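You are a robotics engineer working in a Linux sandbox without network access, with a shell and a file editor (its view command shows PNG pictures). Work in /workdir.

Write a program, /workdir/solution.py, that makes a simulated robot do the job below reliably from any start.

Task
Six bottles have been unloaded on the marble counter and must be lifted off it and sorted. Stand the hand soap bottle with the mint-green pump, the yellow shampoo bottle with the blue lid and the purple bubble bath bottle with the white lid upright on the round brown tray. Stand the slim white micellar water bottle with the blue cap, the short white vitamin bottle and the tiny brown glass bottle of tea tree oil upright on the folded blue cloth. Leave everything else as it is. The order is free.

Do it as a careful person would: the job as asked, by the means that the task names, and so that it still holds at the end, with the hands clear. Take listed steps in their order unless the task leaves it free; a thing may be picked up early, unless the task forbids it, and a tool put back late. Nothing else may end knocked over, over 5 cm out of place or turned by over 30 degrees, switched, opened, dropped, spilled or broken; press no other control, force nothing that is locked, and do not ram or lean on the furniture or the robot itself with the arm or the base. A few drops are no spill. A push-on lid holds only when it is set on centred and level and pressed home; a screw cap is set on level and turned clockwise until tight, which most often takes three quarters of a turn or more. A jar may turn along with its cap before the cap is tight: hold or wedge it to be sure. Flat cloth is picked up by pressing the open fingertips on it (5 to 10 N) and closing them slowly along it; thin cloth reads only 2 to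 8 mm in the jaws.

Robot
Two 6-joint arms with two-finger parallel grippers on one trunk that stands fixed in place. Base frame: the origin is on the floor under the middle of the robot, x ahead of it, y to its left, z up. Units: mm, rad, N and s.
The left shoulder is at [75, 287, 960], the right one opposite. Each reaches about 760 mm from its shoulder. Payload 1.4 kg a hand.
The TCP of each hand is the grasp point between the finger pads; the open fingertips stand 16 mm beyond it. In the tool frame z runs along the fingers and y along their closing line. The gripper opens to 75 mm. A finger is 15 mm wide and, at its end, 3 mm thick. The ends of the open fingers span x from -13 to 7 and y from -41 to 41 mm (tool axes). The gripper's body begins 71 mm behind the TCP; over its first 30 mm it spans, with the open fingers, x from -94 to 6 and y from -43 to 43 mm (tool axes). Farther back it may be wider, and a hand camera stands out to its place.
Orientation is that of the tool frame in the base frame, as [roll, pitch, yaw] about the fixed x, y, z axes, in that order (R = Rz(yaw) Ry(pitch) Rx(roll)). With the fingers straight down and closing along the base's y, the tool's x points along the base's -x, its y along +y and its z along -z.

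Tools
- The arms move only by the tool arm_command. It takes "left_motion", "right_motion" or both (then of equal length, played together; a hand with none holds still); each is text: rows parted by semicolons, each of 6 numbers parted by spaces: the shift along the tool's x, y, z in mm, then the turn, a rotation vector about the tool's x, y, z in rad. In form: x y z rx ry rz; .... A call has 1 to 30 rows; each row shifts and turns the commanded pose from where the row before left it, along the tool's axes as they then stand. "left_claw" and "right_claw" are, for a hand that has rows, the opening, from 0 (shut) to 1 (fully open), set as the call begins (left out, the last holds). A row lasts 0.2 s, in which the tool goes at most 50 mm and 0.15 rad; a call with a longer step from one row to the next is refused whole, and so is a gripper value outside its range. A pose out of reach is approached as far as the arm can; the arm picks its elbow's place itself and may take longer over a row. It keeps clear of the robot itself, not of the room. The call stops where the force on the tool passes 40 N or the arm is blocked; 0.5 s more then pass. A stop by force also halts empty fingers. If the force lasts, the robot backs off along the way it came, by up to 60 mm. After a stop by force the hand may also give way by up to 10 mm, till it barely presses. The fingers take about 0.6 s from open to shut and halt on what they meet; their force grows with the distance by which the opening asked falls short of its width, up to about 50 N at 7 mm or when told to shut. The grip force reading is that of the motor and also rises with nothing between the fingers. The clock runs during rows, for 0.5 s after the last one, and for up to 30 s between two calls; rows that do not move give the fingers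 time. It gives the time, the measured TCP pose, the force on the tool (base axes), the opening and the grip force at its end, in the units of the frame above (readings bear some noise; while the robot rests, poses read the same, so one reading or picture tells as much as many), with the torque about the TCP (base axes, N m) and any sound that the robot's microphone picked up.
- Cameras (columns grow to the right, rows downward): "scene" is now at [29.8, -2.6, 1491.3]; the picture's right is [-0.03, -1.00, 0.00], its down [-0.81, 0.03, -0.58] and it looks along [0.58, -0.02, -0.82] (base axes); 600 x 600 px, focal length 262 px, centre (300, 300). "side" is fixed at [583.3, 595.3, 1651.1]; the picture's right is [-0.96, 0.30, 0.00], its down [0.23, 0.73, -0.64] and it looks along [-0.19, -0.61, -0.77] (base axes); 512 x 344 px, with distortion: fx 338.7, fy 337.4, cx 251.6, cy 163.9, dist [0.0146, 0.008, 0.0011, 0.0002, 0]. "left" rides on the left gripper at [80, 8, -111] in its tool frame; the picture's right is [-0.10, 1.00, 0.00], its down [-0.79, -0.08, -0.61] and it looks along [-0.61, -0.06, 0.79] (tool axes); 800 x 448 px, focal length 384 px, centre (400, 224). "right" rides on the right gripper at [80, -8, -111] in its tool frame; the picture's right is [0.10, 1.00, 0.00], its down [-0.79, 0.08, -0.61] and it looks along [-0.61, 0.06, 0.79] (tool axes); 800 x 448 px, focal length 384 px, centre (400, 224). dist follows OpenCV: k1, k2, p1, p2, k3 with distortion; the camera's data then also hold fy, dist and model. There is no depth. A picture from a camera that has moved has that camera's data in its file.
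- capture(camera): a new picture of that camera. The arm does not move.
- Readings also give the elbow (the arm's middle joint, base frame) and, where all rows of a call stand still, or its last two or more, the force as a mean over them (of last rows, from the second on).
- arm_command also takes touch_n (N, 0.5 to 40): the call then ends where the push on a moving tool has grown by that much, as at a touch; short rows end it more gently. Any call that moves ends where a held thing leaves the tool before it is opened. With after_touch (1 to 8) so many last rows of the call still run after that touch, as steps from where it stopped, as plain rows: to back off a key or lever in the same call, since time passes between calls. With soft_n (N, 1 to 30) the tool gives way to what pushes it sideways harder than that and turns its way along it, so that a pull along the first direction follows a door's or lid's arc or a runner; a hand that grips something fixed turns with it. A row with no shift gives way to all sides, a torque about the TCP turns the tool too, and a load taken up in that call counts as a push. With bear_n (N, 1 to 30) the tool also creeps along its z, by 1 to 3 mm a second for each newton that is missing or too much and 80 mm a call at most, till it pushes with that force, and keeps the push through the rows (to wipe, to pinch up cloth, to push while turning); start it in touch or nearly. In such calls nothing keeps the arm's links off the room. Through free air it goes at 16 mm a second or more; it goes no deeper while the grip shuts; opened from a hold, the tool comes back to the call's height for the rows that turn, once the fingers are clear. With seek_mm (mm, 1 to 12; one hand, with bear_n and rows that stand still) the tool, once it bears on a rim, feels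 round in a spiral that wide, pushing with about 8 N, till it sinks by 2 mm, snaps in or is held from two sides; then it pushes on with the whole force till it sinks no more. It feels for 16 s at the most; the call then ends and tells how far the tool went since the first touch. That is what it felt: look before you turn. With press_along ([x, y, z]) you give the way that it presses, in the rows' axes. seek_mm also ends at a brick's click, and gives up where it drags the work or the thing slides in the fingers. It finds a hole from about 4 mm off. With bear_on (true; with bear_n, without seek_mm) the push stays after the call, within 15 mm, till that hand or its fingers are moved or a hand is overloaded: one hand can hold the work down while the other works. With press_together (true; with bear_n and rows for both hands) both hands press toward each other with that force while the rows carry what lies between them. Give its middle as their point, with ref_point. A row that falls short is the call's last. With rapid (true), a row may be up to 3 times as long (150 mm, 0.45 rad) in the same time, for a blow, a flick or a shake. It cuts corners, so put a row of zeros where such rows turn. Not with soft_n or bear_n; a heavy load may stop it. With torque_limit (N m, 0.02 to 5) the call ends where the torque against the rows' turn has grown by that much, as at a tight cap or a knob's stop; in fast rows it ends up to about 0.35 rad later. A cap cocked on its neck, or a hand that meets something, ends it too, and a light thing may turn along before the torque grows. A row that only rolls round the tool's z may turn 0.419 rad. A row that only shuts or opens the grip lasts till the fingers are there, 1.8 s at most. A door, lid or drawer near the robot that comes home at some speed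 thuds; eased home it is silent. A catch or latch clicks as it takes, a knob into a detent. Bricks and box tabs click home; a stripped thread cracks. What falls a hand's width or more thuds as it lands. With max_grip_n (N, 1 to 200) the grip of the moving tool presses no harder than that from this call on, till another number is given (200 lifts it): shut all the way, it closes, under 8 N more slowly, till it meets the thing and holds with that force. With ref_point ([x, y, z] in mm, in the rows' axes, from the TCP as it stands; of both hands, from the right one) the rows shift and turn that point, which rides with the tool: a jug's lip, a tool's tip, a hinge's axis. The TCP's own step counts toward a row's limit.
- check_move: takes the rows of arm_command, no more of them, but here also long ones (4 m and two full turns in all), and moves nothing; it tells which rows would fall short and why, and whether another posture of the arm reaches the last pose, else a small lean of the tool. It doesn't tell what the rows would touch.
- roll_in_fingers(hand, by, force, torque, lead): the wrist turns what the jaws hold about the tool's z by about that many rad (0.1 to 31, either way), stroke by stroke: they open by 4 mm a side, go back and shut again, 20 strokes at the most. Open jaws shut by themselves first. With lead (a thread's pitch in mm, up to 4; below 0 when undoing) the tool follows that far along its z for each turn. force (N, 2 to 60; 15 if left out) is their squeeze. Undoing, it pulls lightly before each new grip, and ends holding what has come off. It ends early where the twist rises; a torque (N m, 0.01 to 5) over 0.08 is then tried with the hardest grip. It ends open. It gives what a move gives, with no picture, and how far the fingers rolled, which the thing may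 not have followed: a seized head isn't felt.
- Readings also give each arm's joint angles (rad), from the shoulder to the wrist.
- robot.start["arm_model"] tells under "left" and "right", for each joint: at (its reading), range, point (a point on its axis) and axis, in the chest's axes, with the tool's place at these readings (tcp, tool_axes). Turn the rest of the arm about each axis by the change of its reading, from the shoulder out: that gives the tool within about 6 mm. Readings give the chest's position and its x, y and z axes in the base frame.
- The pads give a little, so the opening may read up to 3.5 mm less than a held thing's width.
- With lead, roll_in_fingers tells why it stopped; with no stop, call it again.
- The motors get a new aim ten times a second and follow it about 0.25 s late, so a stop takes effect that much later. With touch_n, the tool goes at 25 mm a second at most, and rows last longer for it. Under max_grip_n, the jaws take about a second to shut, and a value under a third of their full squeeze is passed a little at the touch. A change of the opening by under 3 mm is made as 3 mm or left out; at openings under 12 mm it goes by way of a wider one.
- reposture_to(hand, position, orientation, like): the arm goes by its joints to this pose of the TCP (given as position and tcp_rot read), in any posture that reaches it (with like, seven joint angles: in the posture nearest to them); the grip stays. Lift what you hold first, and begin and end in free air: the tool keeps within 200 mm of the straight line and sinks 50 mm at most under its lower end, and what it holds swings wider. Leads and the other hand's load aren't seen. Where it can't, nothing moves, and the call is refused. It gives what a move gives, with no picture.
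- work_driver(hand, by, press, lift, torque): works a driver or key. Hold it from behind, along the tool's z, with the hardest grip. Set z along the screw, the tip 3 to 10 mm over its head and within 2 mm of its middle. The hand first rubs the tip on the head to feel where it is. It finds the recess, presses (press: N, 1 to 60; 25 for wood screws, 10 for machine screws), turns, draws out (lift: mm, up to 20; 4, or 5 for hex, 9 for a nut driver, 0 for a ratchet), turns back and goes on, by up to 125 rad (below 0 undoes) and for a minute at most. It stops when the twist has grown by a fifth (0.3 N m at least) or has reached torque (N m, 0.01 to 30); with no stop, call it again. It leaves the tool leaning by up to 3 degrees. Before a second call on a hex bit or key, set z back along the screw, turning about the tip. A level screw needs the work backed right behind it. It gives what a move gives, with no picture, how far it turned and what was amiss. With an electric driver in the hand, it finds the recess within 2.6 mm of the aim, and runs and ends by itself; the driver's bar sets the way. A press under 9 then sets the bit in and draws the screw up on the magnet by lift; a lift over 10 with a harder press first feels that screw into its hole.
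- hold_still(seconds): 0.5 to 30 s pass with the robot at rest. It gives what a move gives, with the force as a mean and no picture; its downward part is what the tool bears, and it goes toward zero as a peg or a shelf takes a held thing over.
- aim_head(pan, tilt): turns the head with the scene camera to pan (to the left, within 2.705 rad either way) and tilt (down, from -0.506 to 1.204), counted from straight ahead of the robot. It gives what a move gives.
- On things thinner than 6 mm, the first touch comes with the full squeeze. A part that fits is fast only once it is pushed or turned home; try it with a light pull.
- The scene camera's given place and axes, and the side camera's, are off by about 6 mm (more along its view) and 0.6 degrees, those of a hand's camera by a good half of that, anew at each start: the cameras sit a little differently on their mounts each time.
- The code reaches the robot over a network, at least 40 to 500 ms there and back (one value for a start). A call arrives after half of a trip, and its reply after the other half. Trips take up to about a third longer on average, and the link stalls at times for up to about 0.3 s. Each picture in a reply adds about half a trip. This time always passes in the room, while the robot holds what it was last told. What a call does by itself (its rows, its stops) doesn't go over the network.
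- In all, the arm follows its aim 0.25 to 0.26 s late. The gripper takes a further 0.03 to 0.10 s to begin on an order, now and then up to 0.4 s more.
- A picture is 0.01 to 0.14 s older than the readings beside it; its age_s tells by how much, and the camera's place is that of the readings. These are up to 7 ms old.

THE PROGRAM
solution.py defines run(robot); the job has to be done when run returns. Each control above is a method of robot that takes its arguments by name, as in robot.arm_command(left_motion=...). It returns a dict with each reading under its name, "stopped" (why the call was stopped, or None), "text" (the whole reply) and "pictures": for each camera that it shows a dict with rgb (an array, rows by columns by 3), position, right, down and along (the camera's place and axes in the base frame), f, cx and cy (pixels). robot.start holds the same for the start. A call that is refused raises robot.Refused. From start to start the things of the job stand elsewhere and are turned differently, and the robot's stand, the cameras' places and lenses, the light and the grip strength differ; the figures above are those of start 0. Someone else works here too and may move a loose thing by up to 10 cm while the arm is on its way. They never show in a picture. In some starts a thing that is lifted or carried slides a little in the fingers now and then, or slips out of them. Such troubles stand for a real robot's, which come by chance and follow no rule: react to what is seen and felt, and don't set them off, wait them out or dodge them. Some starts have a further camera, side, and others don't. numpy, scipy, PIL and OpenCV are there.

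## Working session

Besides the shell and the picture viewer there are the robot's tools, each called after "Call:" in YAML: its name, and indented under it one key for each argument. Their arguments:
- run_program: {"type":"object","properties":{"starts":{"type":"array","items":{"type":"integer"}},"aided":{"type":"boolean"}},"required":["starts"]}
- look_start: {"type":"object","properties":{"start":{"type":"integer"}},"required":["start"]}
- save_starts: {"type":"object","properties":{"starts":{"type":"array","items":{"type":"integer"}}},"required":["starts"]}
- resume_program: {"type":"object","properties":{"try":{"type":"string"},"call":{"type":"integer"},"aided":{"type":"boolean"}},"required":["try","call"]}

Start 0 reads:
time: 0.0
left_position: [257.9, 92.3, 1024.2]
left_tcp_rot: [3.14, 0.005, 3.138]
left_contact_force: [-0.1, 0.3, -0.3]
left_ft_torque: [-0.01, 0.0, 0.01]
left_opening: 74.9
left_grasp_force: 0.1
left_joint angles: [0.712, 0.19, 0.0, 1.44, 1.508, 1.576, 0.709]
left_elbow: [112.9, 254.0, 1219.0]
right_position: [257.2, -466.1, 1019.7]
right_tcp_rot: [-3.129, 0.0, 3.14]
right_contact_force: [-0.2, -0.5, -0.9]
right_ft_torque: [0.01, -0.02, 0.01]
right_opening: 74.9
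right_grasp_force: 0.1
right_joint angles: [-0.597, 0.084, 0.0, 1.581, 1.471, 1.581, -0.595]
right_elbow: [95.0, -324.1, 1222.7]
chest position: [0.1, 0.1, 960.0]
chest axes: [[1.0, -0.0002, 0.0], [0.0002, 1.0, 0.0], [0.0, 0.0, 1.0]]
head pan, tilt: [-0.033, 0.953]
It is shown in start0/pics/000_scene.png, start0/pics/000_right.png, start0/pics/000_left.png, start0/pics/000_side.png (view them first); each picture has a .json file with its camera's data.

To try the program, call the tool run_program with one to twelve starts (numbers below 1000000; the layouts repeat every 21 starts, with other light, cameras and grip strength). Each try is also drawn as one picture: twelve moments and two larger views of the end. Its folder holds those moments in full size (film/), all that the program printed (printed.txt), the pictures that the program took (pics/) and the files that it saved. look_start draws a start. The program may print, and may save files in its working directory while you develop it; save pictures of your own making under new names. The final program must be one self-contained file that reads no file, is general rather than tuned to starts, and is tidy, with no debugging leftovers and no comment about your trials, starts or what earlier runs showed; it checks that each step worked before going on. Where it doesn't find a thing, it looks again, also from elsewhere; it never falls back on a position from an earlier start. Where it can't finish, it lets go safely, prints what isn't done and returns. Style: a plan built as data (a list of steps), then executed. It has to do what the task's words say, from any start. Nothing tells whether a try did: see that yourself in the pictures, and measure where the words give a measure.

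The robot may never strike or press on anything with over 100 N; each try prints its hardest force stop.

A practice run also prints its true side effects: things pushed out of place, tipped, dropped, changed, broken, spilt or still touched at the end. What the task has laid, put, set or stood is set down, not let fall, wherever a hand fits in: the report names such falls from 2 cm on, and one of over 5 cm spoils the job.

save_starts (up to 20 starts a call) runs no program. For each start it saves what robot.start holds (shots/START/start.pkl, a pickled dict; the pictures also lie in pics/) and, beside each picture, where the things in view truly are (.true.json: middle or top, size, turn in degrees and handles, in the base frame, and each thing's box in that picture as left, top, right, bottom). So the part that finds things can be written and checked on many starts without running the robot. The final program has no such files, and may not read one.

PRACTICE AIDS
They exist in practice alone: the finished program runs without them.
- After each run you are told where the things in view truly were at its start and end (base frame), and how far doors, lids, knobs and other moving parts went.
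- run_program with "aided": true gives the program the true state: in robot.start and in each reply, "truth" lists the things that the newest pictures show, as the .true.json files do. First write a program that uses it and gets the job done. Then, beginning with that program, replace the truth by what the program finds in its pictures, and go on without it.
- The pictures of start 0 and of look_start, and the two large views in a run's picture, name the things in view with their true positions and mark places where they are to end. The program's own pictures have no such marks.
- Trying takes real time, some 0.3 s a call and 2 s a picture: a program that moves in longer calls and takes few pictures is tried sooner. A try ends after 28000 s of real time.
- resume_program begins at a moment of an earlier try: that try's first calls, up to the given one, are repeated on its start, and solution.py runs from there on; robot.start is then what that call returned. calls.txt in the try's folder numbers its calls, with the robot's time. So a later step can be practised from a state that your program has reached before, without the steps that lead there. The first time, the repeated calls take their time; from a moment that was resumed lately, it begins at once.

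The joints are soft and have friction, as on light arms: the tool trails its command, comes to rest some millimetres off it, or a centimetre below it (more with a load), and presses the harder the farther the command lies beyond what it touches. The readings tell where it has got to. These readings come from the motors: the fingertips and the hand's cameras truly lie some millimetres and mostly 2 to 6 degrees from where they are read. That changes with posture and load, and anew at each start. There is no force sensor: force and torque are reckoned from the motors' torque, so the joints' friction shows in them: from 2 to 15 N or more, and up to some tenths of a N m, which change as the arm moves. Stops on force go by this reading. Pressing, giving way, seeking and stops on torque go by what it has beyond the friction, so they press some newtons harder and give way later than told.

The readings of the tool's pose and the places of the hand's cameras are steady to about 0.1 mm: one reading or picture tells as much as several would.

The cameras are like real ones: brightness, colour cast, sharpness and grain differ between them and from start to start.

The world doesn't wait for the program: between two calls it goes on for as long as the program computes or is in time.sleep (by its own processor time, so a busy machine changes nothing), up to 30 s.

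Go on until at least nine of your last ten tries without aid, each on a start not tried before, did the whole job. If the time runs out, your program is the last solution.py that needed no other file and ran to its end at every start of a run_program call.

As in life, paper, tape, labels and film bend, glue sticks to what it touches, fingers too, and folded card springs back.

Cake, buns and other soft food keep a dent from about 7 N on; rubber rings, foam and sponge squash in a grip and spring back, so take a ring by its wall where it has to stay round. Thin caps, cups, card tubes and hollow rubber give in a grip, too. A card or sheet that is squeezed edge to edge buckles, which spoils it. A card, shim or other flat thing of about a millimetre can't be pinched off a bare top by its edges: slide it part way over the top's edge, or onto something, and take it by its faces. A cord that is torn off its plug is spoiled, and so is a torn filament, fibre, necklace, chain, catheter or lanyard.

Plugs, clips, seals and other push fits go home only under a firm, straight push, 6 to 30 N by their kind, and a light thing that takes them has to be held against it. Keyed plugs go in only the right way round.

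```bash
cd /workdir; ls -laR . | head -50; cat start0/pics/*.json; nproc; free -g; python3 -c "import numpy, scipy, cv2, sys; print(sys.version, numpy.__version__, scipy.__version__, cv2.__version__)"; pip list 2>/dev/null
```

```text
.:
total 16
drwxr-xr-x  4 agent agent 4096 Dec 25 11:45 .
drwxr-xr-x 22 root  root  4096 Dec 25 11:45 ..
drwxr-xr-x  2 agent agent 4096 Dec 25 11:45 pics
drwxr-xr-x  3 agent agent 4096 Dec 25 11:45 start0

./pics:
total 8
drwxr-xr-x 2 agent agent 4096 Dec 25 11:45 .
drwxr-xr-x 4 agent agent 4096 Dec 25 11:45 ..

./start0:
total 12
drwxr-xr-x 3 agent agent 4096 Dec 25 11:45 .
drwxr-xr-x 4 agent agent 4096 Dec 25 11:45 ..
drwxr-xr-x 2 agent agent 4096 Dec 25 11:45 pics

./start0/pics:
total 1700
drwxr-xr-x 2 agent agent   4096 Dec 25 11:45 .
drwxr-xr-x 3 agent agent   4096 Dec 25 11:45 ..
-rw-r--r-- 1 agent agent    196 Jan  1  1970 000_left.json
-rw-r--r-- 1 agent agent 519944 Jan  1  1970 000_left.png
-rw-r--r-- 1 agent agent    197 Jan  1  1970 000_right.json
-rw-r--r-- 1 agent agent 396356 Jan  1  1970 000_right.png
-rw-r--r-- 1 agent agent    194 Jan  1  1970 000_scene.json
-rw-r--r-- 1 agent agent 555907 Jan  1  1970 000_scene.png
-rw-r--r-- 1 agent agent    270 Jan  1  1970 000_side.json
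-rw-r--r-- 1 agent agent 238175 Jan  1  1970 000_side.png
{"position": [176.9, 99.9, 1134.3], "right": [0.1011, 0.9948, 0.0024], "down": [0.7842, -0.0812, 0.6153], "along": [0.6123, -0.0603, -0.7884], "f": 383.5, "cx": 400.0, "cy": 224.0, "age_s": 0.042}{"position": [176.5, -472.8, 1130.4], "right": [-0.0967, 0.9952, -0.0112], "down": [0.7877, 0.0834, 0.6104], "along": [0.6084, 0.0502, -0.792], "f": 383.5, "cx": 400.0, "cy": 224.0, "age_s": 0.025}{"position": [29.8, -2.6, 1491.3], "right": [-0.0335, -0.9994, 0.0], "down": [-0.8149, 0.0273, -0.579], "along": [0.5787, -0.0194, -0.8153], "f": 261.9, "cx": 300.0, "cy": 300.0, "age_s": 0.018}{"position": [583.3, 595.3, 1651.1], "right": [-0.9553, 0.2956, 0.0], "down": [0.227, 0.7336, -0.6405], "along": [-0.1893, -0.6119, -0.768], "f": 338.7, "cx": 251.6, "cy": 163.9, "fy": 337.4, "dist": [0.0146, 0.008, 0.0011, 0.0002, 0], "model": "radial", "age_s": 0.028}2
               total        used        free      shared  buff/cache   available
Mem:               3           0           3           0           0           3
Swap:              0           0           0
3.13.15 (main, Aug  5 2026, 12:25:43) [GCC 15.3.0] 2.3.5 1.16.1 4.12.0
```

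View /workdir/start0/pics/000_scene.png

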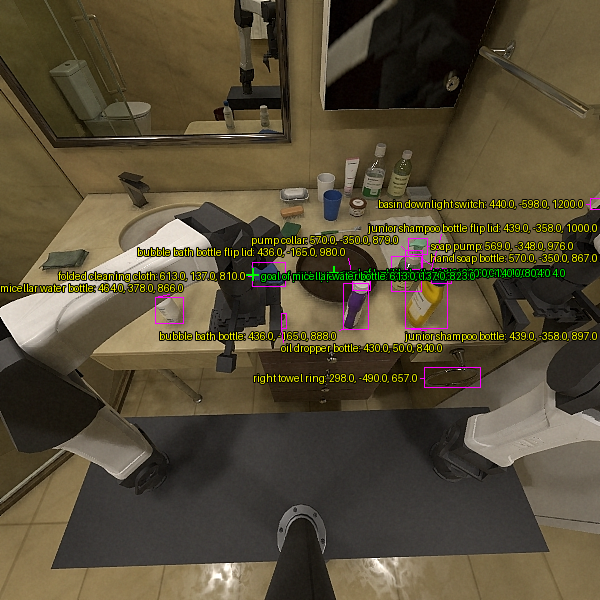

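View /workdir/start0/pics/000_right.png

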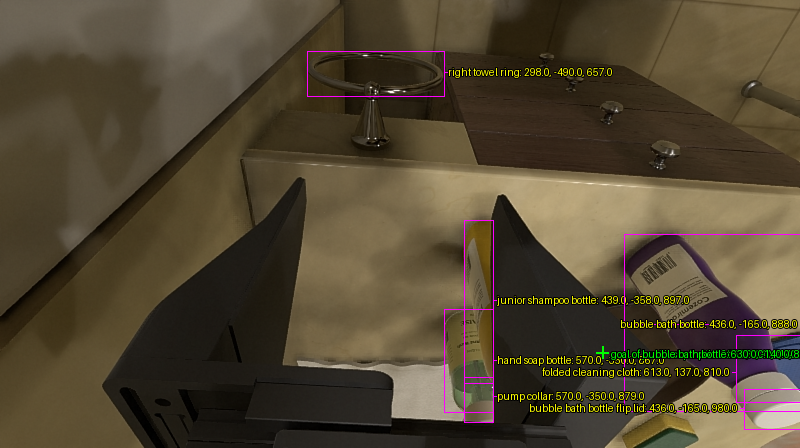

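View /workdir/start0/pics/000_left.png

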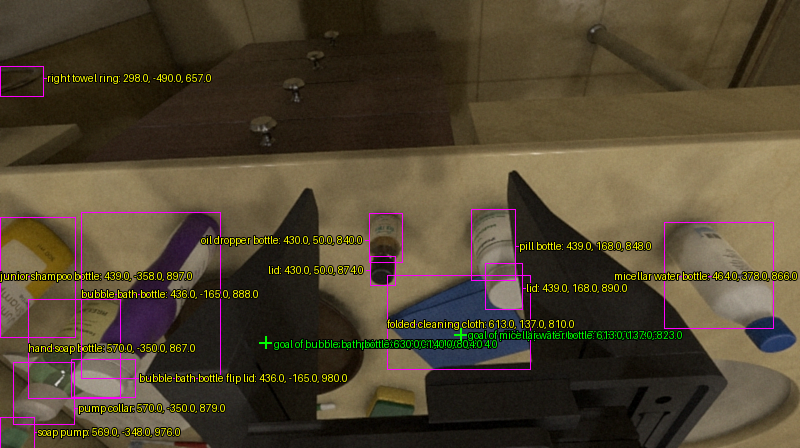

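View /workdir/start0/pics/000_side.png

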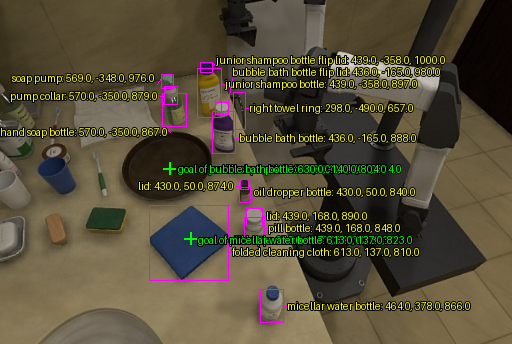

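Call:
save_starts:
  starts: [0,1,2,3,4,5,6,7,8,9,10,11,12,13,14,15,16,17,18,19]

```text
shots/0: start.pkl, pics/000_scene.true.json, pics/000_right.true.json, pics/000_left.true.json, pics/000_side.true.json
shots/1: start.pkl, pics/000_scene.true.json, pics/000_right.true.json, pics/000_left.true.json, pics/000_side.true.json
shots/2: start.pkl, pics/000_scene.true.json, pics/000_right.true.json, pics/000_left.true.json, pics/000_side.true.json
shots/3: start.pkl, pics/000_scene.true.json, pics/000_right.true.json, pics/000_left.true.json, pics/000_side.true.json
shots/4: start.pkl, pics/000_scene.true.json, pics/000_right.true.json, pics/000_left.true.json, pics/000_side.true.json
shots/5: start.pkl, pics/000_scene.true.json, pics/000_right.true.json, pics/000_left.true.json, pics/000_side.true.json
shots/6: start.pkl, pics/000_scene.true.json, pics/000_right.true.json, pics/000_left.true.json, pics/000_side.true.json
shots/7: start.pkl, pics/000_scene.true.json, pics/000_right.true.json, pics/000_left.true.json, pics/000_side.true.json
shots/8: start.pkl, pics/000_scene.true.json, pics/000_right.true.json, pics/000_left.true.json, pics/000_side.true.json
shots/9: start.pkl, pics/000_scene.true.json, pics/000_right.true.json, pics/000_left.true.json, pics/000_side.true.json
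shots/10: start.pkl, pics/000_scene.true.json, pics/000_right.true.json, pics/000_left.true.json, pics/000_side.true.json
shots/11: start.pkl, pics/000_scene.true.json, pics/000_right.true.json, pics/000_left.true.json, pics/000_side.true.json
shots/12: start.pkl, pics/000_scene.true.json, pics/000_right.true.json, pics/000_left.true.json, pics/000_side.true.json
shots/13: start.pkl, pics/000_scene.true.json, pics/000_right.true.json, pics/000_left.true.json, pics/000_side.true.json
shots/14: start.pkl, pics/000_scene.true.json, pics/000_right.true.json, pics/000_left.true.json, pics/000_side.true.json
shots/15: start.pkl, pics/000_scene.true.json, pics/000_right.true.json, pics/000_left.true.json, pics/000_side.true.json
shots/16: start.pkl, pics/000_scene.true.json, pics/000_right.true.json, pics/000_left.true.json, pics/000_side.true.json
shots/17: start.pkl, pics/000_scene.true.json, pics/000_right.true.json, pics/000_left.true.json, pics/000_side.true.json
shots/18: start.pkl, pics/000_scene.true.json, pics/000_right.true.json, pics/000_left.true.json, pics/000_side.true.json
shots/19: start.pkl, pics/000_scene.true.json, pics/000_right.true.json, pics/000_left.true.json, pics/000_side.true.json
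```

```bash
cd /workdir; ls -R shots/0 shots/1; for f in shots/0/pics/*.true.json; do echo $f; cat $f; echo; done; python3 -c "
import pickle
d=pickle.load(open('shots/0/start.pkl','rb'))
for k,v in d.items():
    if k=='pictures':
        for c,p in v.items(): print(c,{a:(b if a!='rgb' else b.shape) for a,b in p.items()})
    else: print(k,repr(v))
"
```

```text
shots/0:
pics
start.pkl

shots/0/pics:
000_left.json
000_left.png
000_left.true.json
000_right.json
000_right.png
000_right.true.json
000_scene.json
000_scene.png
000_scene.true.json
000_side.json
000_side.png
000_side.true.json

shots/1:
pics
start.pkl

shots/1/pics:
000_left.json
000_left.png
000_left.true.json
000_right.json
000_right.png
000_right.true.json
000_scene.json
000_scene.png
000_scene.true.json
000_side.json
000_side.png
000_side.true.json
shots/0/pics/000_left.true.json
{"time_s": 0.0, "things": [{"name": "hand soap bottle", "centre": [570.0, -350.0, 867.0], "size": [65.0, 65.0, 135.0], "yaw": -90.0, "tilt": 0, "foot_top_z": [800.0, 935.0], "box": [28, 299, 120, 398]}, {"name": "round tray", "top": [630.0, -140.0, 804.0], "size": [170.0, 170.0], "yaw": -90.0}, {"name": "junior shampoo bottle", "centre": [439.0, -358.0, 897.0], "size": [76.0, 44.0, 195.0], "yaw": -172.0, "tilt": 0, "foot_top_z": [800.0, 995.0], "box": [0, 217, 75, 337]}, {"name": "bubble bath bottle", "centre": [436.0, -165.0, 888.0], "size": [68.0, 42.0, 175.0], "yaw": 151.0, "tilt": 0, "foot_top_z": [800.0, 975.0], "box": [81, 212, 220, 378]}, {"name": "oil dropper bottle", "centre": [430.0, 50.0, 840.0], "size": [32.0, 32.0, 80.0], "yaw": -90.0, "tilt": 0, "foot_top_z": [800.0, 880.0], "box": [369, 213, 402, 262]}, {"name": "folded cleaning cloth", "centre": [613.0, 137.0, 810.0], "size": [161.0, 168.0, 20.0], "yaw": -63.0, "tilt":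 0, "foot_top_z": [799.0, 821.0], "box": [387, 275, 530, 369]}, {"name": "pill bottle", "centre": [439.0, 168.0, 848.0], "size": [52.0, 52.0, 96.0], "yaw": -32.0, "tilt": 0, "foot_top_z": [800.0, 896.0], "box": [471, 209, 515, 280]}, {"name": "micellar water bottle", "centre": [464.0, 378.0, 866.0], "size": [48.0, 48.0, 133.0], "yaw": 175.0, "tilt": 0, "foot_top_z": [800.0, 933.0], "box": [664, 222, 773, 328]}, {"name": "junior shampoo bottle flip lid", "centre": [439.0, -358.0, 1000.0], "handles": [[436.0, -336.0, 996.0]], "moves": "turns", "axis": [0.99, 0.14, 0.0], "pivot": [442.0, -378.0, 996.0], "now": -0.0, "shut_open": [0.0, 150.0]}, {"name": "lid", "centre": [430.0, 50.0, 874.0], "size": [24.0, 24.0, 18.0], "yaw": -90.0, "tilt": 0, "foot_top_z": [865.0, 883.0], "box": [370, 256, 395, 285]}, {"name": "lid", "centre": [439.0, 168.0, 890.0], "size": [44.0, 44.0, 18.0], "yaw": -32.0, "tilt": 0, "foot_top_z": [881.0, 899.0], "box": [485, 263, 522, 309]}, {"name": "basin downlight switch", "centre": [440.0, -598.0, 1200.0], "handles": [[440.0, -594.0, 1201.0]], "moves": "turns", "axis": [1.0, 0.0, 0.0], "pivot": [440.0, -600.0, 1200.0], "now": 5.0, "shut_open": [-5.0, 5.0]}, {"name": "bubble bath bottle flip lid", "centre": [436.0, -165.0, 980.0], "handles": [[446.0, -146.0, 977.0]], "moves": "turns", "axis": [0.88, -0.48, 0.0], "pivot": [427.0, -182.0, 977.0], "now": -0.0, "shut_open": [0.0, 150.0], "box": [71, 359, 135, 397]}, {"name": "soap pump", "centre": [569.0, -348.0, 976.0], "handles": [[570.0, -350.0, 993.0]], "moves": "slides", "axis": [0.0, 0.0, -1.0], "now": -0.0, "shut_open": [0.0, 12.0], "box": [0, 417, 34, 448]}, {"name": "pump collar", "centre": [570.0, -350.0, 879.0], "size": [43.0, 43.0, 141.0], "yaw": -90.0, "tilt": 0, "foot_top_z": [808.0, 949.0],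 "box": [13, 362, 74, 424]}, {"name": "right towel ring", "centre": [298.0, -490.0, 657.0], "handles": [[298.0, -490.0, 581.0]], "moves": "turns", "axis": [0.0, 1.0, 0.0], "pivot": [298.0, -490.0, 733.0], "now": 0.0, "shut_open": [0.0, 90.0], "box": [0, 66, 43, 96]}]}
shots/0/pics/000_right.true.json
{"time_s": 0.0, "things": [{"name": "hand soap bottle", "centre": [570.0, -350.0, 867.0], "size": [65.0, 65.0, 135.0], "yaw": -90.0, "tilt": 0, "foot_top_z": [800.0, 935.0], "box": [444, 309, 493, 412]}, {"name": "round tray", "top": [630.0, -140.0, 804.0], "size": [170.0, 170.0], "yaw": -90.0}, {"name": "junior shampoo bottle", "centre": [439.0, -358.0, 897.0], "size": [76.0, 44.0, 195.0], "yaw": -172.0, "tilt": 0, "foot_top_z": [800.0, 995.0], "box": [464, 220, 493, 383]}, {"name": "bubble bath bottle", "centre": [436.0, -165.0, 888.0], "size": [68.0, 42.0, 175.0], "yaw": 151.0, "tilt": 0, "foot_top_z": [800.0, 975.0], "box": [624, 234, 800, 411]}, {"name": "oil dropper bottle", "centre": [430.0, 50.0, 840.0], "size": [32.0, 32.0, 80.0], "yaw": -90.0, "tilt": 0, "foot_top_z": [800.0, 880.0]}, {"name": "folded cleaning cloth", "centre": [613.0, 137.0, 810.0], "size": [161.0, 168.0, 20.0], "yaw": -63.0, "tilt": 0, "foot_top_z": [799.0, 821.0], "box": [736, 335, 800, 402]}, {"name": "pill bottle", "centre": [439.0, 168.0, 848.0], "size": [52.0, 52.0, 96.0], "yaw": -32.0, "tilt": 0, "foot_top_z": [800.0, 896.0]}, {"name": "micellar water bottle", "centre": [464.0, 378.0, 866.0], "size": [48.0, 48.0, 133.0], "yaw": 175.0, "tilt": 0, "foot_top_z": [800.0, 933.0]}, {"name": "junior shampoo bottle flip lid", "centre": [439.0, -358.0, 1000.0], "handles": [[436.0, -336.0, 996.0]], "moves": "turns", "axis": [0.99, 0.14, 0.0], "pivot": [442.0, -378.0, 996.0], "now": -0.0, "shut_open":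 [0.0, 150.0]}, {"name": "lid", "centre": [430.0, 50.0, 874.0], "size": [24.0, 24.0, 18.0], "yaw": -90.0, "tilt": 0, "foot_top_z": [865.0, 883.0]}, {"name": "lid", "centre": [439.0, 168.0, 890.0], "size": [44.0, 44.0, 18.0], "yaw": -32.0, "tilt": 0, "foot_top_z": [881.0, 899.0]}, {"name": "basin downlight switch", "centre": [440.0, -598.0, 1200.0], "handles": [[440.0, -594.0, 1201.0]], "moves": "turns", "axis": [1.0, 0.0, 0.0], "pivot": [440.0, -600.0, 1200.0], "now": 5.0, "shut_open": [-5.0, 5.0]}, {"name": "bubble bath bottle flip lid", "centre": [436.0, -165.0, 980.0], "handles": [[446.0, -146.0, 977.0]], "moves": "turns", "axis": [0.88, -0.48, 0.0], "pivot": [427.0, -182.0, 977.0], "now": -0.0, "shut_open": [0.0, 150.0], "box": [744, 389, 800, 429]}, {"name": "soap pump", "centre": [569.0, -348.0, 976.0], "handles": [[570.0, -350.0, 993.0]], "moves": "slides", "axis": [0.0, 0.0, -1.0], "now": -0.0, "shut_open": [0.0, 12.0]}, {"name": "pump collar", "centre": [570.0, -350.0, 879.0], "size": [43.0, 43.0, 141.0], "yaw": -90.0, "tilt": 0, "foot_top_z": [808.0, 949.0], "box": [464, 377, 493, 422]}, {"name": "right towel ring", "centre": [298.0, -490.0, 657.0], "handles": [[298.0, -490.0, 581.0]], "moves": "turns", "axis": [0.0, 1.0, 0.0], "pivot": [298.0, -490.0, 733.0], "now": 0.0, "shut_open": [0.0, 90.0], "box": [307, 51, 444, 96]}]}
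shots/0/pics/000_scene.true.json
{"time_s": 0.0, "things": [{"name": "hand soap bottle", "centre": [570.0, -350.0, 867.0], "size": [65.0, 65.0, 135.0], "yaw": -90.0, "tilt": 0, "foot_top_z": [800.0, 935.0], "box": [391, 256, 421, 291]}, {"name": "round tray", "top": [630.0, -140.0, 804.0], "size": [170.0, 170.0], "yaw": -90.0}, {"name": "junior shampoo bottle", "centre": [439.0, -358.0, 897.0], "size": [76.0, 44.0, 195.0], "yaw": -172.0, "tilt": 0, "foot_top_z": [800.0, 995.0], "box": [405, 276, 447, 328]}, {"name": "bubble bath bottle", "centre": [436.0, -165.0, 888.0], "size": [68.0, 42.0, 175.0], "yaw": 151.0, "tilt": 0, "foot_top_z": [800.0, 975.0], "box": [343, 283, 368, 329]}, {"name": "oil dropper bottle", "centre": [430.0, 50.0, 840.0], "size": [32.0, 32.0, 80.0], "yaw": -90.0, "tilt": 0, "foot_top_z": [800.0, 880.0], "box": [281, 313, 286, 328]}, {"name": "folded cleaning cloth", "centre": [613.0, 137.0, 810.0], "size": [161.0, 168.0, 20.0], "yaw": -63.0, "tilt": 0, "foot_top_z": [799.0, 821.0], "box": [252, 262, 285, 286]}, {"name": "pill bottle", "centre": [439.0, 168.0, 848.0], "size": [52.0, 52.0, 96.0], "yaw": -32.0, "tilt": 0, "foot_top_z": [800.0, 896.0]}, {"name": "micellar water bottle", "centre": [464.0, 378.0, 866.0], "size": [48.0, 48.0, 133.0], "yaw": 175.0, "tilt": 0, "foot_top_z": [800.0, 933.0], "box": [155, 297, 183, 323]}, {"name": "junior shampoo bottle flip lid", "centre": [439.0, -358.0, 1000.0], "handles": [[436.0, -336.0, 996.0]], "moves": "turns", "axis": [0.99, 0.14, 0.0], "pivot": [442.0, -378.0, 996.0], "now": -0.0, "shut_open": [0.0, 150.0], "box": [431, 268, 451, 283]}, {"name": "lid", "centre": [430.0, 50.0, 874.0], "size": [24.0, 24.0, 18.0], "yaw": -90.0, "tilt": 0, "foot_top_z": [865.0, 883.0]}, {"name": "lid", "centre": [439.0,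 168.0, 890.0], "size": [44.0, 44.0, 18.0], "yaw": -32.0, "tilt": 0, "foot_top_z": [881.0, 899.0]}, {"name": "basin downlight switch", "centre": [440.0, -598.0, 1200.0], "handles": [[440.0, -594.0, 1201.0]], "moves": "turns", "axis": [1.0, 0.0, 0.0], "pivot": [440.0, -600.0, 1200.0], "now": 5.0, "shut_open": [-5.0, 5.0], "box": [590, 198, 600, 209]}, {"name": "bubble bath bottle flip lid", "centre": [436.0, -165.0, 980.0], "handles": [[446.0, -146.0, 977.0]], "moves": "turns", "axis": [0.88, -0.48, 0.0], "pivot": [427.0, -182.0, 977.0], "now": -0.0, "shut_open": [0.0, 150.0], "box": [352, 276, 370, 290]}, {"name": "soap pump", "centre": [569.0, -348.0, 976.0], "handles": [[570.0, -350.0, 993.0]], "moves": "slides", "axis": [0.0, 0.0, -1.0], "now": -0.0, "shut_open": [0.0, 12.0], "box": [408, 238, 427, 254]}, {"name": "pump collar", "centre": [570.0, -350.0, 879.0], "size": [43.0, 43.0, 141.0], "yaw": -90.0, "tilt": 0, "foot_top_z": [808.0, 949.0], "box": [405, 250, 422, 269]}, {"name": "right towel ring", "centre": [298.0, -490.0, 657.0], "handles": [[298.0, -490.0, 581.0]], "moves": "turns", "axis": [0.0, 1.0, 0.0], "pivot": [298.0, -490.0, 733.0], "now": 0.0, "shut_open": [0.0, 90.0], "box": [424, 367, 480, 387]}]}
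shots/0/pics/000_side.true.json
{"time_s": 0.0, "things": [{"name": "hand soap bottle", "centre": [570.0, -350.0, 867.0], "size": [65.0, 65.0, 135.0], "yaw": -90.0, "tilt": 0, "foot_top_z": [800.0, 935.0], "box": [162, 93, 186, 126]}, {"name": "round tray", "top": [630.0, -140.0, 804.0], "size": [170.0, 170.0], "yaw": -90.0}, {"name": "junior shampoo bottle", "centre": [439.0, -358.0, 897.0], "size": [76.0, 44.0, 195.0], "yaw": -172.0, "tilt": 0, "foot_top_z": [800.0, 995.0], "box": [197, 68, 221, 117]}, {"name": "bubble bath bottle", "centre": [436.0, -165.0, 888.0], "size": [68.0, 42.0, 175.0], "yaw": 151.0, "tilt": 0, "foot_top_z": [800.0, 975.0], "box": [212, 111, 235, 153]}, {"name": "oil dropper bottle", "centre": [430.0, 50.0, 840.0], "size": [32.0, 32.0, 80.0], "yaw": -90.0, "tilt": 0, "foot_top_z": [800.0, 880.0], "box": [239, 187, 250, 202]}, {"name": "folded cleaning cloth", "centre": [613.0, 137.0, 810.0], "size": [161.0, 168.0, 20.0], "yaw": -63.0, "tilt": 0, "foot_top_z": [799.0, 821.0], "box": [149, 205, 228, 280]}, {"name": "pill bottle", "centre": [439.0, 168.0, 848.0], "size": [52.0, 52.0, 96.0], "yaw": -32.0, "tilt": 0, "foot_top_z": [800.0, 896.0], "box": [244, 217, 264, 241]}, {"name": "micellar water bottle", "centre": [464.0, 378.0, 866.0], "size": [48.0, 48.0, 133.0], "yaw": 175.0, "tilt": 0, "foot_top_z": [800.0, 933.0], "box": [260, 289, 283, 322]}, {"name": "junior shampoo bottle flip lid", "centre": [439.0, -358.0, 1000.0], "handles": [[436.0, -336.0, 996.0]], "moves": "turns", "axis": [0.99, 0.14, 0.0], "pivot": [442.0, -378.0, 996.0], "now": -0.0, "shut_open": [0.0, 150.0], "box": [200, 62, 212, 72]}, {"name": "lid", "centre": [430.0, 50.0, 874.0], "size": [24.0, 24.0, 18.0], "yaw": -90.0, "tilt": 0, "foot_top_z": [865.0, 883.0], "box": [240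, 179, 248, 189]}, {"name": "lid", "centre": [439.0, 168.0, 890.0], "size": [44.0, 44.0, 18.0], "yaw": -32.0, "tilt": 0, "foot_top_z": [881.0, 899.0], "box": [246, 208, 262, 225]}, {"name": "basin downlight switch", "centre": [440.0, -598.0, 1200.0], "handles": [[440.0, -594.0, 1201.0]], "moves": "turns", "axis": [1.0, 0.0, 0.0], "pivot": [440.0, -600.0, 1200.0], "now": 5.0, "shut_open": [-5.0, 5.0]}, {"name": "bubble bath bottle flip lid", "centre": [436.0, -165.0, 980.0], "handles": [[446.0, -146.0, 977.0]], "moves": "turns", "axis": [0.88, -0.48, 0.0], "pivot": [427.0, -182.0, 977.0], "now": -0.0, "shut_open": [0.0, 150.0], "box": [215, 102, 228, 114]}, {"name": "soap pump", "centre": [569.0, -348.0, 976.0], "handles": [[570.0, -350.0, 993.0]], "moves": "slides", "axis": [0.0, 0.0, -1.0], "now": -0.0, "shut_open": [0.0, 12.0], "box": [161, 74, 173, 88]}, {"name": "pump collar", "centre": [570.0, -350.0, 879.0], "size": [43.0, 43.0, 141.0], "yaw": -90.0, "tilt": 0, "foot_top_z": [808.0, 949.0], "box": [164, 86, 177, 104]}, {"name": "right towel ring", "centre": [298.0, -490.0, 657.0], "handles": [[298.0, -490.0, 581.0]], "moves": "turns", "axis": [0.0, 1.0, 0.0], "pivot": [298.0, -490.0, 733.0], "now": 0.0, "shut_open": [0.0, 90.0], "box": [233, 92, 245, 129]}]}
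stopped None
text 'time: 0.0\nleft_position: [257.9, 92.3, 1024.2]\nleft_tcp_rot: [3.14, 0.005, 3.138]\nleft_contact_force: [-0.1, 0.3, -0.3]\nleft_ft_torque: [-0.01, 0.0, 0.01]\nleft_opening: 74.9\nleft_grasp_force: 0.1\nleft_joint angles: [0.712, 0.19, 0.0, 1.44, 1.508, 1.576, 0.709]\nleft_elbow: [112.9, 254.0, 1219.0]\nright_position: [257.2, -466.1, 1019.7]\nright_tcp_rot: [-3.129, 0.0, 3.14]\nright_contact_force: [-0.2, -0.5, -0.9]\nright_ft_torque: [0.01, -0.02, 0.01]\nright_opening: 74.9\nright_grasp_force: 0.1\nright_joint angles: [-0.597, 0.084, 0.0, 1.581, 1.471, 1.581, -0.595]\nright_elbow: [95.0, -324.1, 1222.7]\nchest position: [0.1, 0.1, 960.0]\nchest axes: [[1.0, -0.0002, 0.0], [0.0002, 1.0, 0.0], [0.0, 0.0, 1.0]]\nhead pan, tilt: [-0.033, 0.953]'
time 0.0
left_position [257.9, 92.3, 1024.2]
left_tcp_rot [3.14, 0.005, 3.138]
left_contact_force [-0.1, 0.3, -0.3]
left_ft_torque [-0.01, 0.0, 0.01]
left_opening 74.9
left_grasp_force 0.1
left_joint angles [0.712, 0.19, 0.0, 1.44, 1.508, 1.576, 0.709]
left_elbow [112.9, 254.0, 1219.0]
right_position [257.2, -466.1, 1019.7]
right_tcp_rot [-3.129, 0.0, 3.14]
right_contact_force [-0.2, -0.5, -0.9]
right_ft_torque [0.01, -0.02, 0.01]
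right_opening 74.9
right_grasp_force 0.1
right_joint angles [-0.597, 0.084, 0.0, 1.581, 1.471, 1.581, -0.595]
right_elbow [95.0, -324.1, 1222.7]
chest position [0.1, 0.1, 960.0]
chest axes [[1.0, -0.0002, 0.0], [0.0002, 1.0, 0.0], [0.0, 0.0, 1.0]]
head pan, tilt [-0.033, 0.953]
scene {'position': array([  29.8,   -2.6, 1491.3]), 'right': array([-0.0335, -0.9994,  0.    ]), 'down': array([-0.8149,  0.0273, -0.579 ]), 'along': array([ 0.5787, -0.0194, -0.8153]), 'f': 261.9, 'cx': 300.0, 'cy': 300.0, 'age_s': 0.018, 'rgb': (600, 600, 3)}
right {'position': array([ 176.5, -472.8, 1130.4]), 'right': array([-0.0967,  0.9952, -0.0112]), 'down': array([0.7877, 0.0834, 0.6104]), 'along': array([ 0.6084,  0.0502, -0.792 ]), 'f': 383.5, 'cx': 400.0, 'cy': 224.0, 'age_s': 0.025, 'rgb': (448, 800, 3)}
left {'position': array([ 176.9,   99.9, 1134.3]), 'right': array([0.1011, 0.9948, 0.0024]), 'down': array([ 0.7842, -0.0812,  0.6153]), 'along': array([ 0.6123, -0.0603, -0.7884]), 'f': 383.5, 'cx': 400.0, 'cy': 224.0, 'age_s': 0.042, 'rgb': (448, 800, 3)}
side {'position': array([ 583.3,  595.3, 1651.1]), 'right': array([-0.9553,  0.2956,  0.    ]), 'down': array([ 0.227 ,  0.7336, -0.6405]), 'along': array([-0.1893, -0.6119, -0.768 ]), 'f': 338.7, 'cx': 251.6, 'cy': 163.9, 'fy': 337.4, 'dist': array([0.0146, 0.008 , 0.0011, 0.0002, 0.    ]), 'model': 'radial', 'age_s': 0.028, 'rgb': (344, 512, 3)}
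arm_model {'left': {'at': [0.71262, 0.19094, 0.0, 1.43955, 1.50831, 1.57551, 0.70878], 'range': [[-2.58309, 3.01942], [-1.53589, 2.05949], [0.0, 0.0], [0.03491, 3.05433], [-1.53589, 1.53589], [0.03491, 3.10669], [-2.05949, 2.05949]], 'point': [[60.0, 300.0, -40.9], [75.1, 286.9, 0.0], [75.1, 286.9, 0.0], [113.0, 254.2, 259.2], [300.8, 91.9, 304.5], [330.8, 66.0, 230.6], [301.1, 91.8, 195.2]], 'axis': [[0.0, 0.0, -1.0], [0.6539, 0.7566, 0.0], [0.0, 0.0, 0.0], [0.6539, 0.7566, 0.0], [0.6539, 0.7566, 0.0], [0.7566, -0.6539, 0.0028], [-0.0053, -0.0018, 1.0]], 'slides': [False, False, False, False, False, False, False], 'tcp': [257.8, 92.3, 64.0], 'tool_axes': [[-1.0, 0.0039, -0.0052], [0.0038, 1.0, 0.0018], [0.0053, 0.0018, -1.0]]}, 'right': {'at': [-0.59708, 0.0836, 0.0, 1.58074, 1.47096, 1.58074, -0.59568], 'range': [[-2.58309, 3.01942], [-1.53589, 2.05949], [0.0, 0.0], [0.03491, 3.05433], [-1.53589, 1.53589], [0.03491, 3.10669], [-2.05949, 2.05949]], 'point': [[60.0, -300.0, -40.9], [76.6, -311.2, 0.0], [76.6, -311.2, 0.0], [94.8, -323.6, 263.1], [301.1, -463.9, 299.9], [334.2, -486.4, 226.2], [301.5, -464.6, 190.6]], 'axis': [[0.0, 0.0, 1.0], [0.5622, 0.827, 0.0], [0.0, 0.0, 0.0], [0.5622, 0.827, 0.0], [0.5622, 0.827, 0.0], [-0.827, 0.5622, -0.0064], [-0.0003, -0.0118, -0.9999]], 'slides': [False, False, False, False, False, False, False], 'tcp': [257.5, -466.1, 59.7], 'tool_axes': [[-1.0, 0.0014, 0.0003], [0.0014, 0.9999, -0.0118], [-0.0003, -0.0118, -0.9999]]}}
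```

Call:
save_starts:
  starts: [20]

```text
shots/20: start.pkl, pics/000_scene.true.json, pics/000_right.true.json, pics/000_left.true.json, pics/000_side.true.json
```

```bash
cd /workdir; cat > tab.py <<'E'
import pickle,json,glob
for s in range(21):
    d=pickle.load(open(f'shots/{s}/start.pkl','rb'))
    th={}
    for f in glob.glob(f'shots/{s}/pics/*.true.json'):
        for t in json.load(open(f))['things']: th[t['name']]=t
    print('==',s,list(d['pictures']),d['left_position'],d['right_position'],d['chest position'],d['head pan, tilt'],d['pictures']['scene']['position'],d['pictures']['scene']['f'],d['pictures']['left']['f'],d['pictures']['right']['f'])
    for n in ['hand soap bottle','junior shampoo bottle','bubble bath bottle','oil dropper bottle','pill bottle','micellar water bottle','round tray','folded cleaning cloth','right towel ring']:
        t=th.get(n)
        if t: print('   ',n[:12].ljust(12),t.get('centre',t.get('top')),t.get('size'),t.get('yaw'),t.get('foot_top_z'))
        else: print('   ',n,'none')
    o=set(th)-set(['hand soap bottle','junior shampoo bottle','bubble bath bottle','oil dropper bottle','pill bottle','micellar water bottle','round tray','folded cleaning cloth','right towel ring'])
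    if s==0: o0=o;print(o)
    else: print(o-o0)
E
python3 tab.py
```

```text
== 0 ['scene', 'right', 'left', 'side'] [257.9, 92.3, 1024.2] [257.2, -466.1, 1019.7] [0.1, 0.1, 960.0] [-0.033, 0.953] [  29.8   -2.6 1491.3] 261.9 383.5 383.5
    hand soap bo [570.0, -350.0, 867.0] [65.0, 65.0, 135.0] -90.0 [800.0, 935.0]
    junior shamp [439.0, -358.0, 897.0] [76.0, 44.0, 195.0] -172.0 [800.0, 995.0]
    bubble bath  [436.0, -165.0, 888.0] [68.0, 42.0, 175.0] 151.0 [800.0, 975.0]
    oil dropper  [430.0, 50.0, 840.0] [32.0, 32.0, 80.0] -90.0 [800.0, 880.0]
    pill bottle  [439.0, 168.0, 848.0] [52.0, 52.0, 96.0] -32.0 [800.0, 896.0]
    micellar wat [464.0, 378.0, 866.0] [48.0, 48.0, 133.0] 175.0 [800.0, 933.0]
    round tray   [630.0, -140.0, 804.0] [170.0, 170.0] -90.0 None
    folded clean [613.0, 137.0, 810.0] [161.0, 168.0, 20.0] -63.0 [799.0, 821.0]
    right towel  [298.0, -490.0, 657.0] None None None
{'bubble bath bottle flip lid', 'soap pump', 'lid', 'pump collar', 'junior shampoo bottle flip lid', 'basin downlight switch'}
== 1 ['scene', 'right', 'left', 'side'] [254.5, 94.8, 1024.3] [245.5, -484.1, 1022.1] [0.0, -0.1, 959.8] [-0.127, 0.794] [  38.3  -10.8 1504.1] 282.0 383.5 383.5
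    hand soap bo [570.0, -400.0, 867.0] [65.0, 65.0, 135.0] -90.0 [800.0, 935.0]
    junior shamp [430.0, -372.0, 897.0] [76.0, 44.0, 195.0] 98.0 [800.0, 995.0]
    bubble bath  [424.0, -177.0, 888.0] [68.0, 42.0, 175.0] 121.0 [800.0, 975.0]
    oil dropper  [430.0, 0.0, 840.0] [32.0, 32.0, 80.0] -90.0 [800.0, 880.0]
    pill bottle  [417.0, 201.0, 848.0] [52.0, 52.0, 96.0] -67.0 [800.0, 896.0]
    micellar wat [563.0, 308.0, 866.0] [48.0, 48.0, 133.0] 67.0 [800.0, 933.0]
    round tray   [630.0, -190.0, 804.0] [170.0, 170.0] -90.0 None
    folded clean [620.0, 70.0, 810.0] [161.0, 168.0, 20.0] -90.0 [799.0, 821.0]
    right towel  [298.0, -540.0, 657.0] None None None
set()Traceback (most recent call last):
  File "/workdir/tab.py", line 7, in <module>
    print('==',s,list(d['pictures']),d['left_position'],d['right_position'],d['chest position'],d['head pan, tilt'],d['pictures']['scene']['position'],d['pictures']['scene']['f'],d['pictures']['left']['f'],d['pictures']['right']['f'])
                                                                                                ~^^^^^^^^^^^^^^^^^^
KeyError: 'head pan, tilt'
```

```bash
cd /workdir; mkdir -p v; python3 -c "
import cv2,numpy as np
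ims=[cv2.imread(f'shots/{s}/pics/000_scene.png')[120:400,40:560] for s in range(21)]
for k in range(2):
    a=ims[k*12:(k+1)*12]
    while len(a)<12:a.append(a[0]*0)
    cv2.imwrite(f'v/scenes{k}.png',np.vstack([np.hstack(a[i*3:i*3+3]) for i in range(4)]))
cv2.imwrite('v/s0.png',cv2.resize(cv2.imread('shots/0/pics/000_scene.png')[120:400,40:560],None,fx=3,fy=3,interpolation=cv2.INTER_CUBIC))
cv2.imwrite('v/s0side.png',cv2.resize(cv2.imread('shots/0/pics/000_side.png'),None,fx=3,fy=3,interpolation=cv2.INTER_CUBIC))
"
```

```text
(no output)
```

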